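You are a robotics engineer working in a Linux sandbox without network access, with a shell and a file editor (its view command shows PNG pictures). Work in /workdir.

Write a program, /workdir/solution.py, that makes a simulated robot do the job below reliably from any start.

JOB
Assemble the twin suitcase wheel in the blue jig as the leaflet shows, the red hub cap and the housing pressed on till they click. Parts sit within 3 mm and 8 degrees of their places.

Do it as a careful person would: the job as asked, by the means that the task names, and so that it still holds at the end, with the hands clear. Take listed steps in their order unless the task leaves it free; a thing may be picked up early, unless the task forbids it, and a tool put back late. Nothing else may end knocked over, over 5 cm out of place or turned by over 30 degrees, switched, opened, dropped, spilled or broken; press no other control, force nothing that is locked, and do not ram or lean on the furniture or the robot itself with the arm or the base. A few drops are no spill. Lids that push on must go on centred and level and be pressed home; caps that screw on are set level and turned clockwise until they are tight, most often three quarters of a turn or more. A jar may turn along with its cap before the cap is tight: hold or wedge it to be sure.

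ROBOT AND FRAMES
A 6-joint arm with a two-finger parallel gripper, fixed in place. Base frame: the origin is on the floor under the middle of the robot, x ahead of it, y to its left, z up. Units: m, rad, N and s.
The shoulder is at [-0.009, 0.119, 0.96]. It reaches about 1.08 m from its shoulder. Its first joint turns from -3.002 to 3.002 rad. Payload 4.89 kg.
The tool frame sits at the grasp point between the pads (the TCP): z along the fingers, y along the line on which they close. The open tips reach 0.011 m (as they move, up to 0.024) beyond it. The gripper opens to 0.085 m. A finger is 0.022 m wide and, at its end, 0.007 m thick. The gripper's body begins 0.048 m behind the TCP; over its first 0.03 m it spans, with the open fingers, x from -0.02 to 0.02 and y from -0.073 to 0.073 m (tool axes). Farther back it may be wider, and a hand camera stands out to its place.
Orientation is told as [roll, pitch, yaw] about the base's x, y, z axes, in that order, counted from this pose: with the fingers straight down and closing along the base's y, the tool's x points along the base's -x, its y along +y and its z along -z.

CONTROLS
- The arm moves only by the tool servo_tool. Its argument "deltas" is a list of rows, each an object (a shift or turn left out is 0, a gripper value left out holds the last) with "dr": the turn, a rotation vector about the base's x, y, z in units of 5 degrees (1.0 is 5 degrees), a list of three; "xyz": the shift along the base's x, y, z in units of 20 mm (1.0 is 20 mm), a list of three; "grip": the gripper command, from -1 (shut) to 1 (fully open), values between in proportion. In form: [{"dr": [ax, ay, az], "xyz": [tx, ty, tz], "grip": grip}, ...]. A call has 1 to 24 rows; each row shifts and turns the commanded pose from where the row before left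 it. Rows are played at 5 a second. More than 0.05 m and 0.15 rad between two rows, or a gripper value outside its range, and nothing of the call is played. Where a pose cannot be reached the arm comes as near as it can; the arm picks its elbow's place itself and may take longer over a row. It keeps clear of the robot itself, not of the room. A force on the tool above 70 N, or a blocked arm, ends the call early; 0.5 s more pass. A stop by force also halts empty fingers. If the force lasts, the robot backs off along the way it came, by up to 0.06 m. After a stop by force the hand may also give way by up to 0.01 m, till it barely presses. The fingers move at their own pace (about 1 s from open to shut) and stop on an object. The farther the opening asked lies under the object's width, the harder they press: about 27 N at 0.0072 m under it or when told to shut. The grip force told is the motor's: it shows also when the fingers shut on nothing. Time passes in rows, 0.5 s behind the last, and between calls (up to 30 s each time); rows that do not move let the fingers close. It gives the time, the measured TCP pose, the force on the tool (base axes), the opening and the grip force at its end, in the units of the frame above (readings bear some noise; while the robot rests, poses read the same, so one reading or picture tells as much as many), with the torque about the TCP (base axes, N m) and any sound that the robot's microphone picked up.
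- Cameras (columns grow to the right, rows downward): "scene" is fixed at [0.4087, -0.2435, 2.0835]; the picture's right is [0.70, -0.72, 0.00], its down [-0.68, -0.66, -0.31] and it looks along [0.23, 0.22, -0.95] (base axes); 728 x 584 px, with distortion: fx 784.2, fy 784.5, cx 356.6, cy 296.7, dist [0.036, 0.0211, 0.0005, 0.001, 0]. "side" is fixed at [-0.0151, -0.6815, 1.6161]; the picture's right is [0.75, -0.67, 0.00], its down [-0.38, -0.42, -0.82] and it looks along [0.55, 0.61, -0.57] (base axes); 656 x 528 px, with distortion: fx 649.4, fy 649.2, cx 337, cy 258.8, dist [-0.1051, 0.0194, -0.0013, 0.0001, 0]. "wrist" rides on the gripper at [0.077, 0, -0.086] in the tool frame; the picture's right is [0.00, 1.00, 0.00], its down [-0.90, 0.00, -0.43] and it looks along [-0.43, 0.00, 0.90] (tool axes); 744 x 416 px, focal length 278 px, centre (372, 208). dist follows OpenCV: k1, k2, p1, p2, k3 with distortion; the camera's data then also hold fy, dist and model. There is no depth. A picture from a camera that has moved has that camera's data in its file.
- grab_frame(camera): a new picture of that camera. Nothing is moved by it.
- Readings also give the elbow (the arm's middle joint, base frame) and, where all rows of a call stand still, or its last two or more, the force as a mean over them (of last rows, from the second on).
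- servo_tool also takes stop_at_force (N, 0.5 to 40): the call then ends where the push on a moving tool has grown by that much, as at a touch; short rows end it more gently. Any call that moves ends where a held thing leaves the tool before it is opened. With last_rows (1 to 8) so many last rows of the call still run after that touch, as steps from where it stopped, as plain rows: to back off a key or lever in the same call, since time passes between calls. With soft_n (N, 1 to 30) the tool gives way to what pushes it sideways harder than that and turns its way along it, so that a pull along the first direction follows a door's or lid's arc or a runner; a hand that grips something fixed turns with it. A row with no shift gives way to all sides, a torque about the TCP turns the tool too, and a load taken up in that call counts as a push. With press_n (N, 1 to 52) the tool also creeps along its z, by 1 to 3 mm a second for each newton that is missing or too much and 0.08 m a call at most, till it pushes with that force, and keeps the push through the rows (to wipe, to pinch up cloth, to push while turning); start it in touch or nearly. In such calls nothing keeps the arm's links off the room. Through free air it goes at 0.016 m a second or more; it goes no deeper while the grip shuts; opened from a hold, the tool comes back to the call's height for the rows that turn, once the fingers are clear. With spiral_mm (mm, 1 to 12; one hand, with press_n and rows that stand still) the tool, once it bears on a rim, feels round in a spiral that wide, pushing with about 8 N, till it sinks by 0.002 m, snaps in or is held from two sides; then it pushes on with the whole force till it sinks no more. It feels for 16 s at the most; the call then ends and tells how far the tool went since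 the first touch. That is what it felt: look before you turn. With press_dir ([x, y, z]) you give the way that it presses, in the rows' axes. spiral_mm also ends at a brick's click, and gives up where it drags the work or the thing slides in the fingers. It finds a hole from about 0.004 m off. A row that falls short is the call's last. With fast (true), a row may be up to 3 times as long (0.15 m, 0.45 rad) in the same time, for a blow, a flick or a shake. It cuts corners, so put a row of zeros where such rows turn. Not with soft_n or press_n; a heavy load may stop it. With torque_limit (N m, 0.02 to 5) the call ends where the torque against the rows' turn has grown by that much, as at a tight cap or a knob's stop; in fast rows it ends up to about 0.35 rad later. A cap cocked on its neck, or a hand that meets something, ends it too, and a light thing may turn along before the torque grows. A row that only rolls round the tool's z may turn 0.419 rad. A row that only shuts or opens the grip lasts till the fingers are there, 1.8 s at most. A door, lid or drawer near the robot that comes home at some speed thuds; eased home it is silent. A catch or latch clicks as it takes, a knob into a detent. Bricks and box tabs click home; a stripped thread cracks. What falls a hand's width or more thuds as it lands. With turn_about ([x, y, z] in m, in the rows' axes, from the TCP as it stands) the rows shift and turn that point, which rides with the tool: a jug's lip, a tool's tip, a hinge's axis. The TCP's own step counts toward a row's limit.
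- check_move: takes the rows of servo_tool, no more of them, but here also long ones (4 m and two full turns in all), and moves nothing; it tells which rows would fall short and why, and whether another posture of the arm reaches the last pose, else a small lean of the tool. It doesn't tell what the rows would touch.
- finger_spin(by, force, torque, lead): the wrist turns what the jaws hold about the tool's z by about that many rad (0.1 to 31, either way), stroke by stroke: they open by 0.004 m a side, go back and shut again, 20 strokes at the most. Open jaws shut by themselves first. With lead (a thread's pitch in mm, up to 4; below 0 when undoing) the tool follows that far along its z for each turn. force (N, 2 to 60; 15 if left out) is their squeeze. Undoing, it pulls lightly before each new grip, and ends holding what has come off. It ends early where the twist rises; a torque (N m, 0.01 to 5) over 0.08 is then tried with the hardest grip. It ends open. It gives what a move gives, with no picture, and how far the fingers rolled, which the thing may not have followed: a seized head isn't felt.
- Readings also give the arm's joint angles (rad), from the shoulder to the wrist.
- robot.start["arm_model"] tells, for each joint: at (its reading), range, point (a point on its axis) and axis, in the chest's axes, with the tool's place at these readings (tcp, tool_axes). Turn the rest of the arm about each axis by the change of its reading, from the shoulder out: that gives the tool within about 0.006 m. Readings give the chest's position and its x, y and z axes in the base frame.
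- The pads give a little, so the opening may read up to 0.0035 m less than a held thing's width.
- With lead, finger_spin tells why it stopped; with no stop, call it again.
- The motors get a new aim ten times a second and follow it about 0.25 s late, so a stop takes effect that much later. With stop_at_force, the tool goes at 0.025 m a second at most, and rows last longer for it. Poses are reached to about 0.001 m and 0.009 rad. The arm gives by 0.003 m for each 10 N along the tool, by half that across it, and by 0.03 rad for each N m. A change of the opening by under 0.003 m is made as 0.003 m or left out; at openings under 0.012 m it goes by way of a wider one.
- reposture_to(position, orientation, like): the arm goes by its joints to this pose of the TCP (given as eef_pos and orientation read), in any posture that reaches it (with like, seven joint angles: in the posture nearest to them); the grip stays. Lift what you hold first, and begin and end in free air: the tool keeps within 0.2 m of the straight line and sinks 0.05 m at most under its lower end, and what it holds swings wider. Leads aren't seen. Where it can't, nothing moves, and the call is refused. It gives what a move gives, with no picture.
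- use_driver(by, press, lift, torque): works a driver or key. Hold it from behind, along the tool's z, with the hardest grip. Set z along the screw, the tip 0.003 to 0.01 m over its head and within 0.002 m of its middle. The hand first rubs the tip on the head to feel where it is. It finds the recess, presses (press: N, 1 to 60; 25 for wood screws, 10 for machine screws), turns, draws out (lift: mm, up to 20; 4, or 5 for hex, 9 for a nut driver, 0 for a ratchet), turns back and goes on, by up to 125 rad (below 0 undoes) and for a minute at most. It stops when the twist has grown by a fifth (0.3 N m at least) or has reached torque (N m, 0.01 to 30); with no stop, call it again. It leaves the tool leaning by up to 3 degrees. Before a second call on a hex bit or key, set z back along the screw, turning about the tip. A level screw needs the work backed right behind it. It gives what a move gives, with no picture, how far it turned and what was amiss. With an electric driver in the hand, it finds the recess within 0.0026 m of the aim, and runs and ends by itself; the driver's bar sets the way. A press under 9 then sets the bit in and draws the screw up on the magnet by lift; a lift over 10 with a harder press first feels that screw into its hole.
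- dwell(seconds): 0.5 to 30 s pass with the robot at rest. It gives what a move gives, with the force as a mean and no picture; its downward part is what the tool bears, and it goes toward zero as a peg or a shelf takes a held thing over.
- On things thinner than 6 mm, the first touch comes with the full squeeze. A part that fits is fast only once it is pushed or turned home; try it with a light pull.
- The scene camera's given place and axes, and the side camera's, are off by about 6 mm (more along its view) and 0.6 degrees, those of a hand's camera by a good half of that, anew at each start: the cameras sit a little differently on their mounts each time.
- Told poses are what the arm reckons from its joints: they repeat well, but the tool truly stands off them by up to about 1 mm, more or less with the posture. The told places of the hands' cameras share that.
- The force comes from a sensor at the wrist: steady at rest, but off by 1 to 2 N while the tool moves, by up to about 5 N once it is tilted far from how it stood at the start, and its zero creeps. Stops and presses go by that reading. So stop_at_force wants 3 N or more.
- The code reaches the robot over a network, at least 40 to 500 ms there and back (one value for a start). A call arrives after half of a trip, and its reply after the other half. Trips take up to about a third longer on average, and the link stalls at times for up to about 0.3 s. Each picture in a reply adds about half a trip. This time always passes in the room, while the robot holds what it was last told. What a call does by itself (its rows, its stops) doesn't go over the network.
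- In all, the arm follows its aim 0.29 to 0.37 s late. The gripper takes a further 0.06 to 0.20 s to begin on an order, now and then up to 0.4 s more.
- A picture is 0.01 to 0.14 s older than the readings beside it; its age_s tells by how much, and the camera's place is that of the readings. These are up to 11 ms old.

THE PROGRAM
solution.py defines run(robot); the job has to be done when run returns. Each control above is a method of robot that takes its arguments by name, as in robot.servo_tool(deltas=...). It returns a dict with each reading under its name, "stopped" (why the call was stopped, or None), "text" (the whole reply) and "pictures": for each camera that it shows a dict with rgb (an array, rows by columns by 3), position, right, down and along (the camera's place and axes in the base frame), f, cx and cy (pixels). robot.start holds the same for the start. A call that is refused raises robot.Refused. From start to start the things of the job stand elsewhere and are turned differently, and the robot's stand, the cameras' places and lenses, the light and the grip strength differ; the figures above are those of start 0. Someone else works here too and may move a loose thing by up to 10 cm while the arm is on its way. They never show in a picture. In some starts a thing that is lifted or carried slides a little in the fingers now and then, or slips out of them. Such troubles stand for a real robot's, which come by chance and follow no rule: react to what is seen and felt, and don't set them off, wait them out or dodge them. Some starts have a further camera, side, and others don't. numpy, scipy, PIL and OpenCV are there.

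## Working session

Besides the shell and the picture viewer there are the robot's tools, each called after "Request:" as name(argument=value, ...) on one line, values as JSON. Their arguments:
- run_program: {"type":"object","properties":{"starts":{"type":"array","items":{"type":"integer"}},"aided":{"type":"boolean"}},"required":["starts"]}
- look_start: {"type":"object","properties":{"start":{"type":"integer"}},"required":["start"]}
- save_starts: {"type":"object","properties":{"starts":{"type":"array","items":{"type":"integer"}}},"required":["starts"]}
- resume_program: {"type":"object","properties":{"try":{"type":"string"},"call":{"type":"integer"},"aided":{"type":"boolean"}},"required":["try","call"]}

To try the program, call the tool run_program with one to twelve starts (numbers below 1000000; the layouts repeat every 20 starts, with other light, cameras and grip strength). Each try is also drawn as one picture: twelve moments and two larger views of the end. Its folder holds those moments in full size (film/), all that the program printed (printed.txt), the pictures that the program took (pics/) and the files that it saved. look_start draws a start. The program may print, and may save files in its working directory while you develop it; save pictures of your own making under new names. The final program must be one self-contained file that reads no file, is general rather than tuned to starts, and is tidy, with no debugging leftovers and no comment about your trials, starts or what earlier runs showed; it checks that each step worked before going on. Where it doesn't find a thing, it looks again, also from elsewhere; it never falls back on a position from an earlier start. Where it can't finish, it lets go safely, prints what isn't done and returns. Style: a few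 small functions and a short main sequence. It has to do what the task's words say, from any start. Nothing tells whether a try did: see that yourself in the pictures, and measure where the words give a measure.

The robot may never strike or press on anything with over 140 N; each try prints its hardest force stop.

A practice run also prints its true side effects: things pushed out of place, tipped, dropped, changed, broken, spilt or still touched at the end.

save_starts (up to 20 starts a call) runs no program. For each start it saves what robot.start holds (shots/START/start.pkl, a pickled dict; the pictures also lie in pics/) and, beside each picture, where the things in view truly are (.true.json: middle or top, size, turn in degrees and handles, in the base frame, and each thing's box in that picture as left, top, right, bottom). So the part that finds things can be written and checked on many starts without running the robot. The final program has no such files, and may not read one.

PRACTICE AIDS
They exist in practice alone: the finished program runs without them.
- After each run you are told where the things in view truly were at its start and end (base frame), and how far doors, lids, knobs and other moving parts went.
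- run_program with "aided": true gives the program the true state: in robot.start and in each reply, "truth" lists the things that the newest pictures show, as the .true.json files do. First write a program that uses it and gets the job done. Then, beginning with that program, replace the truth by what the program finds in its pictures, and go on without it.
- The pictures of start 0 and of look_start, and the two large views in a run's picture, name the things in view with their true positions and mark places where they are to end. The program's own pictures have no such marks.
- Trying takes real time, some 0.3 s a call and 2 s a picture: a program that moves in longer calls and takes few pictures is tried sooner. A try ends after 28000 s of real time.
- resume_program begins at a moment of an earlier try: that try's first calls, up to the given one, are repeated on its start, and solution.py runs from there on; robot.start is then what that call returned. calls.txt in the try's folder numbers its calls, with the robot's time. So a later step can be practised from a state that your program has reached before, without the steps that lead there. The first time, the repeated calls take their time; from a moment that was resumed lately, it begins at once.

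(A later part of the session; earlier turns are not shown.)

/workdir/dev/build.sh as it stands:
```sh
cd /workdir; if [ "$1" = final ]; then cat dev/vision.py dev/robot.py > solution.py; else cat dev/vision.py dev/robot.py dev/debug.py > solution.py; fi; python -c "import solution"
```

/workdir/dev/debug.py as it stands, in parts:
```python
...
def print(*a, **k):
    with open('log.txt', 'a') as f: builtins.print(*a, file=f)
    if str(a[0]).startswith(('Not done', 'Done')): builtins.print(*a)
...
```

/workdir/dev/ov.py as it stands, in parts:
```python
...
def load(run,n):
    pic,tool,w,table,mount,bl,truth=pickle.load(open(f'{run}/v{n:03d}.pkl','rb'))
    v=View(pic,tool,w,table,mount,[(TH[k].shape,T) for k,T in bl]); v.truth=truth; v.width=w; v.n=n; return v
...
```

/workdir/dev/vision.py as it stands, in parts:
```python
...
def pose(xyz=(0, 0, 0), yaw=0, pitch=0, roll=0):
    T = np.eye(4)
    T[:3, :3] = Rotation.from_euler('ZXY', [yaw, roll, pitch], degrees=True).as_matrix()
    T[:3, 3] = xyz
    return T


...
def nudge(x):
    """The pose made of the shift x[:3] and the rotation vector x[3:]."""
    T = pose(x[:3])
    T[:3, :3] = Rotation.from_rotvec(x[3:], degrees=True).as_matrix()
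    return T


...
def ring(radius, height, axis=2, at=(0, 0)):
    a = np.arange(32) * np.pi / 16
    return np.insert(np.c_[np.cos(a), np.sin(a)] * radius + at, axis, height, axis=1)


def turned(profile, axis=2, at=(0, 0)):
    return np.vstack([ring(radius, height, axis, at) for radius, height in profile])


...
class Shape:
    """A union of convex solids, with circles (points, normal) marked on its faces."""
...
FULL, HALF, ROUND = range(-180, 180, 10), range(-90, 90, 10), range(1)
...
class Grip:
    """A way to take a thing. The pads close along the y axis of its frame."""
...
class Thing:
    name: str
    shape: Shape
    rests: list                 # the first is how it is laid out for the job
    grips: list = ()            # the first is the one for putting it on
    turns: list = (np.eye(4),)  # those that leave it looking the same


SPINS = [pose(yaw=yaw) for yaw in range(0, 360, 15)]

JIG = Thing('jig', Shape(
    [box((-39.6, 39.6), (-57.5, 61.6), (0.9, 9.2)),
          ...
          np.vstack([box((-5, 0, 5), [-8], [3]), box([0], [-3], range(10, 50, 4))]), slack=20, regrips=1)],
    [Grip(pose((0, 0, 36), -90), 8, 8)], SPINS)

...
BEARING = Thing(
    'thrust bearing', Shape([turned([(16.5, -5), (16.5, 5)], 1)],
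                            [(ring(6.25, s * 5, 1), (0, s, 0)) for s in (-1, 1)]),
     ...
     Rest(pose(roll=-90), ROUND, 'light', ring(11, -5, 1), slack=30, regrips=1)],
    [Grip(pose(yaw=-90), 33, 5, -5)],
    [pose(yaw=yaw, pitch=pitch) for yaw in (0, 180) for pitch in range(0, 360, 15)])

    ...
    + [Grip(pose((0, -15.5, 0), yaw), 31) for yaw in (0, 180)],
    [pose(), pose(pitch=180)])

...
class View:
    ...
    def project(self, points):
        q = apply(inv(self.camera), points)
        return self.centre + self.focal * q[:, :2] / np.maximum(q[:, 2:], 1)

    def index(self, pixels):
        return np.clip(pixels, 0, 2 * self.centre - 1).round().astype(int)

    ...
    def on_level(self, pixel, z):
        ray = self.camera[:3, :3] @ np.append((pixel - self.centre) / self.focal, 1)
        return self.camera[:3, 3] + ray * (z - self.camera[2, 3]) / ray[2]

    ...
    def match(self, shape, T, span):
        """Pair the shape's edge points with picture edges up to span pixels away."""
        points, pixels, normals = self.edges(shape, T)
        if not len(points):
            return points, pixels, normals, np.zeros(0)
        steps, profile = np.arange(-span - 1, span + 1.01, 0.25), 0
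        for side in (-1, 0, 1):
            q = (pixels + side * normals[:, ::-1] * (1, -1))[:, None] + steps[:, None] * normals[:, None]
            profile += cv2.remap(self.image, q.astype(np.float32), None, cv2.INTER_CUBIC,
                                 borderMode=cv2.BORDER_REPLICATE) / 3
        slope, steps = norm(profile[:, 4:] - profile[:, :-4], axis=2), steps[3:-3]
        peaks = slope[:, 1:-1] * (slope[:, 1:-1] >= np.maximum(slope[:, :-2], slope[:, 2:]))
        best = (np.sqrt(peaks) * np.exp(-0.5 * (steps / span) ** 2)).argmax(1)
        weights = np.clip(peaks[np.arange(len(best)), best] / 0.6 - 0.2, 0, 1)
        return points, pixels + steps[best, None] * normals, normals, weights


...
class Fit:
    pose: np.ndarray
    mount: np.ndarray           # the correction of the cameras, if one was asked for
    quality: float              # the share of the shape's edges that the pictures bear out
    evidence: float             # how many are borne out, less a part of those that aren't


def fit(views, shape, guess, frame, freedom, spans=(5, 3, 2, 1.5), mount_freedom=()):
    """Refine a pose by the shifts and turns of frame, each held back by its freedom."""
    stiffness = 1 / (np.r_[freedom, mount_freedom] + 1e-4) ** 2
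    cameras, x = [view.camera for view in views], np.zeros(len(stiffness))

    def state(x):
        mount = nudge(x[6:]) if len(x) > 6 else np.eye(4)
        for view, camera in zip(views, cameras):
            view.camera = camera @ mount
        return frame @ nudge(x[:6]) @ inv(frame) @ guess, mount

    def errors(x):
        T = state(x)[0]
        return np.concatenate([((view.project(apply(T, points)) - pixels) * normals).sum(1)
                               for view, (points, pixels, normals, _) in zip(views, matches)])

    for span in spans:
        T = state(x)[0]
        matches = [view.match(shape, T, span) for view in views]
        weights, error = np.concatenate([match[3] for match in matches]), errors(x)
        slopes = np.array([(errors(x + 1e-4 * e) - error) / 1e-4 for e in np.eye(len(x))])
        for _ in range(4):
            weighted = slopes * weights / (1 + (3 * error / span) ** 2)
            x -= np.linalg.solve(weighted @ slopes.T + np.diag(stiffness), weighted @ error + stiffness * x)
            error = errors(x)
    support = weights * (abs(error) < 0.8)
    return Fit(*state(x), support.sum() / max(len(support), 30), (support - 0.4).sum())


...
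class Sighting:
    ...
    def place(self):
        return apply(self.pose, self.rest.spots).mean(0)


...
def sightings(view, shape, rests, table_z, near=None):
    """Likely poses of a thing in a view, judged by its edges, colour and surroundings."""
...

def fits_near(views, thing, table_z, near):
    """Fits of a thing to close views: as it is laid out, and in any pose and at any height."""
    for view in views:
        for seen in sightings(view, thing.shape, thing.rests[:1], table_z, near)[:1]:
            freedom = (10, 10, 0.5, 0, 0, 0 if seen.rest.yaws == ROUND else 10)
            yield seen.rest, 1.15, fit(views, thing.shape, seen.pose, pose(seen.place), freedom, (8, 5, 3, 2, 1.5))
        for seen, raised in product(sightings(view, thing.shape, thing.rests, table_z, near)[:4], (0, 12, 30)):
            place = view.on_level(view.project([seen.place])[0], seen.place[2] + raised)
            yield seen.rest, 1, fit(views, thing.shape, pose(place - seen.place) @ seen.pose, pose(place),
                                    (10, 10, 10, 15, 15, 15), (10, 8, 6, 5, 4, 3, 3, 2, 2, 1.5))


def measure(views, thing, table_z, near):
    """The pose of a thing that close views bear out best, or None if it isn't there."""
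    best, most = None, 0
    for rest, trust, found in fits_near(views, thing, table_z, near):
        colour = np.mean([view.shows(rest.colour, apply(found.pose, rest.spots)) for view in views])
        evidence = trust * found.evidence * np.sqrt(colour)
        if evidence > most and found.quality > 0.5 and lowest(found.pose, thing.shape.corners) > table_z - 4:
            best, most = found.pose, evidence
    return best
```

View /workdir/view/a.png

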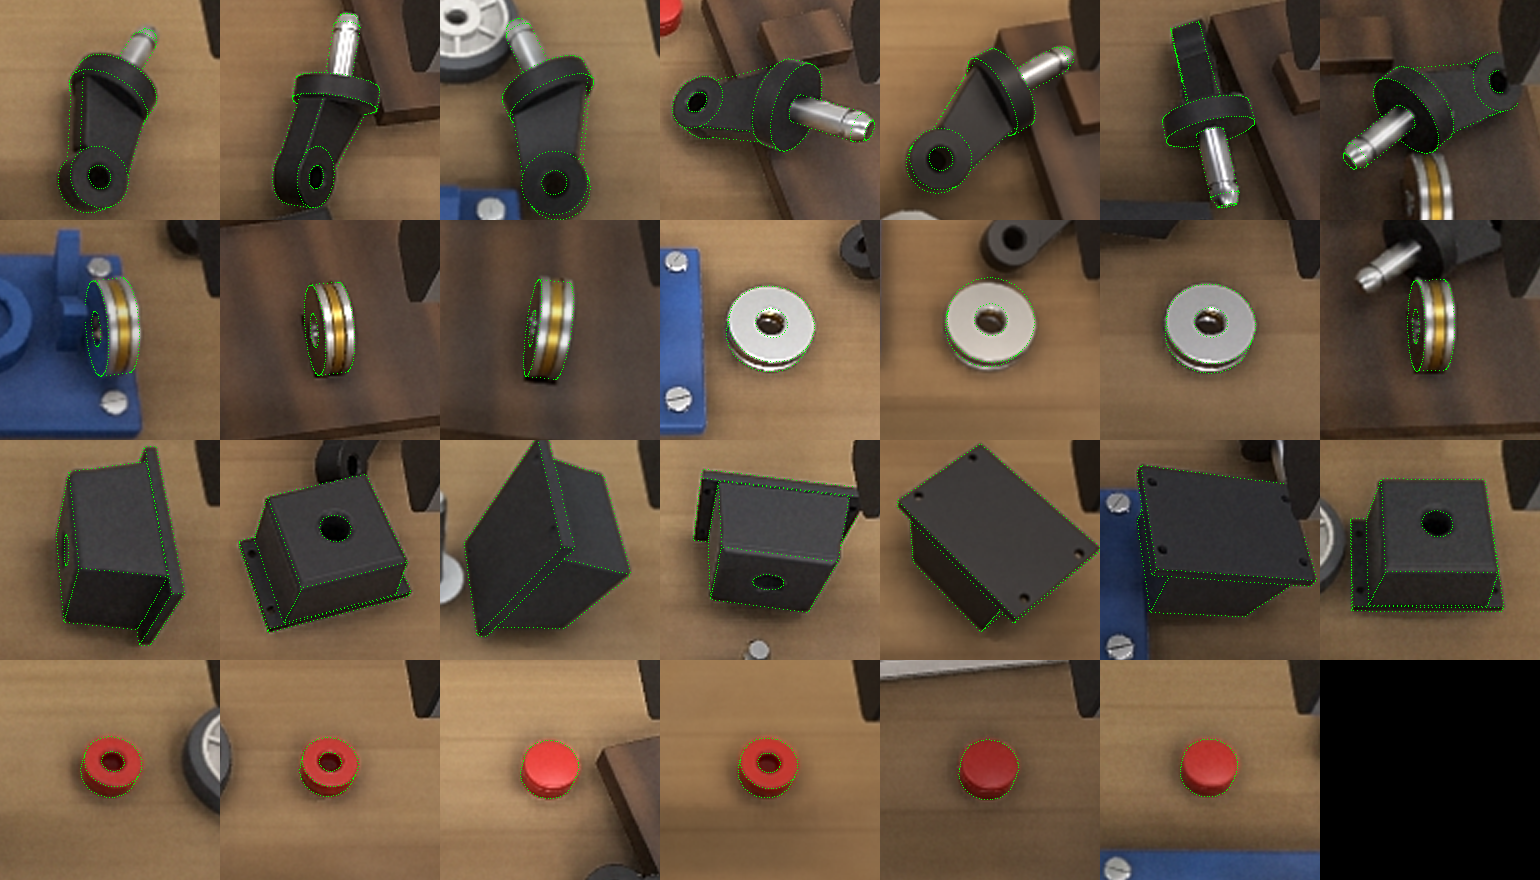

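```bash
cd /workdir && python - <<'E'
s=open('dev/vision.py').read()
def rep(a,b):
    global s
    assert s.count(a)==1,(s.count(a),a); s=s.replace(a,b)
def between(a,b,new):
    global s
    i=s.index(a); j=s.index(b,i) if b else len(s); s=s[:i]+new+s[j:]
between("def fits_near(","def measure(",'''def fits_near(views, thing, table_z, near):
    """Fits of a thing to close views, both lying at rest and in any pose at any height."""
    for view in views:
        for seen in sightings(view, thing.shape, thing.rests, table_z, near)[:4]:
            freedom = (10, 10, 0.5, 0, 0, 0 if seen.rest.yaws == ROUND else 10)
            yield seen.rest, 1.25, fit(views, thing.shape, seen.pose, pose(seen.place), freedom, (8, 5, 3, 2, 1.5))
            for raised in (0, 12, 30):
                frame = seen.pose.copy()
                frame[:3, 3] = view.on_level(view.project([seen.place])[0], seen.place[2] + raised)
                freedom = [10, 10, 10] + [15 * (axis != thing.axis) for axis in range(3)]
                yield seen.rest, 1, fit(views, thing.shape, pose(frame[:3, 3] - seen.place) @ seen.pose, frame,
                                        freedom, (10, 8, 6, 5, 4, 3, 3, 2, 2, 1.5))


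''')
rep("    evidence: float             # how many are borne out, less a part of those that aren't","    evidence: float             # grows with that share and with their number")
rep("""    support = weights * (abs(error) < 0.8)
    return Fit(*state(x), support.sum() / max(len(support), 30), (support - 0.4).sum())""","""    quality = (weights * (abs(error) < 0.8)).sum() / max(len(error), 30)
    return Fit(*state(x), quality, quality ** 3 * len(error))""")
rep("""    turns: list = (np.eye(4),)  # those that leave it looking the same


SPINS = [pose(yaw=yaw) for yaw in range(0, 360, 15)]

""","""    axis: int = None            # the axis about which it is round
    flip: np.ndarray = None     # a half turn that leaves it looking the same

    @property
    def turns(self):
        spins = [np.eye(4)] if self.axis is None else [nudge(a * np.eye(6)[3 + self.axis]) for a in range(0, 360, 15)]
        return spins + [self.flip @ spin for spin in spins if self.flip is not None]


""")
s=s.replace("], SPINS)","], axis=2)")
rep("""    [Grip(pose(yaw=-90), 33, 5, -5)],
    [pose(yaw=yaw, pitch=pitch) for yaw in (0, 180) for pitch in range(0, 360, 15)])""","""    [Grip(pose(yaw=-90), 33, 5, -5)], axis=1, flip=pose(yaw=180))""")
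rep("""    [pose(), pose(pitch=180)])""","""    flip=pose(pitch=180))""")
rep("Shape([turned([(16.5, -5), (16.5, 5)], 1)],","Shape([turned([(r, a), (r, b)], 1) for r, a, b in ((16.5, -5, -2), (16, -2, 2), (16.5, 2, 5))],")
open('dev/vision.py','w').write(s)
E
cat > dev/m_bear.py <<'E'
import sys,time; sys.path.insert(0,'dev')
from ov import *
data=[]
for run in sorted(glob.glob('runs/013_*')):
    for who,n,k,T,q in pickle.load(open(run+'/fits.pkl','rb')):
        if who=='locate' and k=='thrust bearing': data.append(([load(run,n-1),load(run,n)],T))
circ=[(ring(6.25, s * 5, 1), (0, s, 0)) for s in (-1, 1)]
def q(sh): return np.mean([fit(vs,sh,T,T,(10,10,2,0,0,10),(3,2,1.5)).quality for vs,T in data]).round(3)
print('plain',q(Shape([turned([(16.5,-5),(16.5,5)],1)],circ)))
for R in (16.5,16.2):
  for r in (16,15.3):
    print(R,r,[float(q(Shape([turned([(x,a),(x,b)],1) for x,a,b in ((R,-5,-h),(r,-h,h),(R,h,5))],circ))) for h in (1.4,1.7,2,2.3)])
E
python dev/m_bear.py;  python dev/t_meas.py | sort -k2,2 -s | cut -c1-170
```

```text
plain 0.798
16.5 16 [0.7089999914169312, 0.6840000152587891, 0.7789999842643738, 0.8389999866485596]
16.5 15.3 [0.6909999847412109, 0.7080000042915344, 0.7749999761581421, 0.8059999942779541]
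16.2 16 [0.7080000042915344, 0.7110000252723694, 0.796999990940094, 0.8299999833106995]
16.2 15.3 [0.6930000185966492, 0.6919999718666077, 0.7379999756813049, 0.7919999957084656]
60 fork 86 4.9s ev 210 q 0.63 col 0.90 tr 1.25 r1 up [0.34, -0.09, 0.94] low -0.5 err [-0.6 -0.7 -0.3] | ev 57 q 0.44 col 0.91 tr 1.00 r6
61 fork 69 4.6s ev 323 q 0.77 col 0.93 tr 1.00 r8 up [-0.72, -0.36, -0.59] low -0.8 err [-0.3  0.2 -0.3] | ev 157 q 0.62 col 0.97 tr 1.00 r7
62 fork 86 5.6s ev 234 q 0.64 col 0.94 tr 1.25 r3 up [0.34, -0.09, -0.94] low -1.0 err [-0.6  0.4 -0.5] | ev 45 q 0.40 col 0.96 tr 1.00 r8
63 fork 65 4.8s ev 327 q 0.75 col 0.96 tr 1.00 r1 up [0.35, -0.42, 0.84] low -0.6 err [ 0.4 -0.3 -0.6] | ev 132 q 0.55 col 0.92 tr 1.00 r6
65 fork 85 6.3s ev 205 q 0.63 col 0.92 tr 1.25 r1 up [0.34, -0.09, 0.94] low 0.0 err [-0.2  0.3  0.9] | ev 42 q 0.39 col 0.96 tr 1.00 r6
75 fork 100 7.4s ev 229 q 0.66 col 0.92 tr 1.00 r2 up [0.96, 0.17, -0.22] low -2.0 err [ 1.   1.3 -1.6] | ev 69 q 0.46 col 0.81 tr 1.00 r7
76 fork 90 5.1s ev 222 q 0.68 col 0.91 tr 1.00 r3 up [0.47, 0.01, -0.88] low 11.3 err [ 1.1 -0.6 -0.6] | ev 83 q 0.50 col 0.79 tr 1.00 r8
60 housing 90 3.3s ev 351 q 0.75 col 0.86 tr 1.25 r0 up [0.0, 0.0, 1.0] low -0.0 err [-0.8 -0.3  0.6] | ev 48 q 0.41 col 0.81 tr 1.00 r3
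61 housing 180 3.7s ev 346 q 0.74 col 0.75 tr 1.25 r2 up [0.0, 1.0, -0.0] low -0.3 err [-0.7 -0.1 -0.4] | ev 61 q 0.49 col 0.81 tr 1.00 r1
62 housing 71 4.0s ev 230 q 0.66 col 1.00 tr 1.25 r3 up [-0.94, -0.34, 0.0] low -0.6 err [-1.1  1.5  0.6] | ev 13 q 0.31 col 0.75 tr 1.00 r1
63 housing 90 3.7s ev 597 q 0.88 col 0.97 tr 1.25 r0 up [-0.0, 0.0, 1.0] low 0.1 err [ 0.5 -0.6  0.7] | ev 66 q 0.51 col 0.94 tr 1.00 r1
65 housing 0 4.6s ev 304 q 0.80 col 0.75 tr 1.25 r1 up [0.0, -1.0, 0.0] low 0.9 err [-0.3 -0.1  1.6] | ev 66 q 0.48 col 0.94 tr 1.00 r3
75 housing 17 5.2s ev 217 q 0.73 col 0.97 tr 1.00 r1 up [-0.29, -0.96, 0.0] low 0.3 err [0.4 0.  0.1] | ev 215 q 0.73 col 0.97 tr 1.00 r1
76 housing 180 3.8s ev 270 q 0.71 col 0.78 tr 1.00 r2 up [-0.01, 1.0, -0.02] low -0.8 err [ 1.2 -0.4 -0.3] | ev 62 q 0.49 col 0.83 tr 1.25 r1
60 hub cap 180 1.8s ev 324 q 0.97 col 1.00 tr 1.25 r2 up [0.0, -0.0, -1.0] low -0.2 err [ 0.1 -0.6 -0.3] | ev 179 q 0.97 col 1.00 tr 1.25 r0
61 hub cap 180 2.2s ev 329 q 0.98 col 1.00 tr 1.25 r2 up [0.0, -0.0, -1.0] low -0.1 err [-0.1  0.2 -0.3] | ev 157 q 0.93 col 1.00 tr 1.25 r0
63 hub cap 0 2.4s ev 188 q 0.99 col 1.00 tr 1.25 r0 up [-0.0, -0.0, 1.0] low 0.1 err [ 0.  -0.4  0.2] | ev 153 q 0.76 col 1.00 tr 1.25 r2
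65 hub cap 180 2.6s ev 333 q 0.99 col 1.00 tr 1.25 r2 up [0.0, 0.0, -1.0] low -0.2 err [-0.6  0.6  0.3] | ev 184 q 0.98 col 1.00 tr 1.25 r0
75 hub cap 0 2.4s ev 195 q 1.00 col 1.00 tr 1.25 r0 up [-0.0, 0.0, 1.0] low 0.1 err [ 0.4 -0.2 -0.1] | ev 129 q 0.72 col 1.00 tr 1.25 r2
76 hub cap 0 2.2s ev 195 q 1.00 col 1.00 tr 1.25 r0 up [-0.0, 0.0, 1.0] low -0.0 err [ 0.7 -0.1 -0. ] | ev 152 q 0.76 col 1.00 tr 1.25 r2
60 thrust bearing 90 2.1s ev 314 q 0.77 col 0.96 tr 1.00 r1 up [0.0, -0.03, 1.0] low 10.9 err [-0.2 -0.6  1.2]
61 thrust bearing 90 1.9s ev 584 q 0.88 col 0.96 tr 1.25 r0 up [-0.0, -0.0, 1.0] low 5.3 err [ 0.   0.1 -0.7] | ev 26 q 0.41 col 0.36 tr 1.00 r2
62 thrust bearing 90 1.7s ev 381 q 0.76 col 0.93 tr 1.25 r0 up [-0.0, 0.0, 1.0] low 5.8 err [-2.7  0.7  0.1]
63 thrust bearing 180 2.4s ev 374 q 0.79 col 1.00 tr 1.25 r2 up [0.0, -1.0, -0.0] low 0.3 err [-0.1 -0.1  0.9] | ev 139 q 0.72 col 0.68 tr 1.00 r1
65 thrust bearing 0 2.9s ev 235 q 0.68 col 1.00 tr 1.25 r2 up [0.0, -1.0, 0.0] low -0.1 err [ 0.7 -0.   1.1] | ev 132 q 0.70 col 0.71 tr 1.00 r1
75 thrust bearing 180 1.6s ev 369 q 0.78 col 1.00 tr 1.25 r2 up [-0.0, -1.0, -0.0] low 0.1 err [ 0.1 -0.1  0.4] | ev 154 q 0.74 col 0.68 tr 1.00 r1
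76 thrust bearing 90 3.1s ev 430 q 0.82 col 0.86 tr 1.25 r0 up [0.0, 0.0, 1.0] low 6.6 err [ 0.7 -0.2  0.6]
```

```bash
cd /workdir && sed -i 's/quality \*\* 3 \* len/quality ** 4 * len/' dev/vision.py && sed -i 's/for R in (16.5,16.2)/for R in (16.6,16.35)/; s/for r in (16,15.3)/for r in (16.2,15.8)/; s/(1.4,1.7,2,2.3)/(2.2,2.35,2.5,2.7)/; s/.round(3)$/.astype(float).round(3)/' dev/m_bear.py && python dev/m_bear.py
```

```text
plain 0.798
16.6 16.2 [0.837, 0.84, 0.842, 0.814]
16.6 15.8 [0.81, 0.83, 0.835, 0.815]
16.35 16.2 [0.849, 0.852, 0.844, 0.777]
16.35 15.8 [0.825, 0.831, 0.835, 0.8]
```

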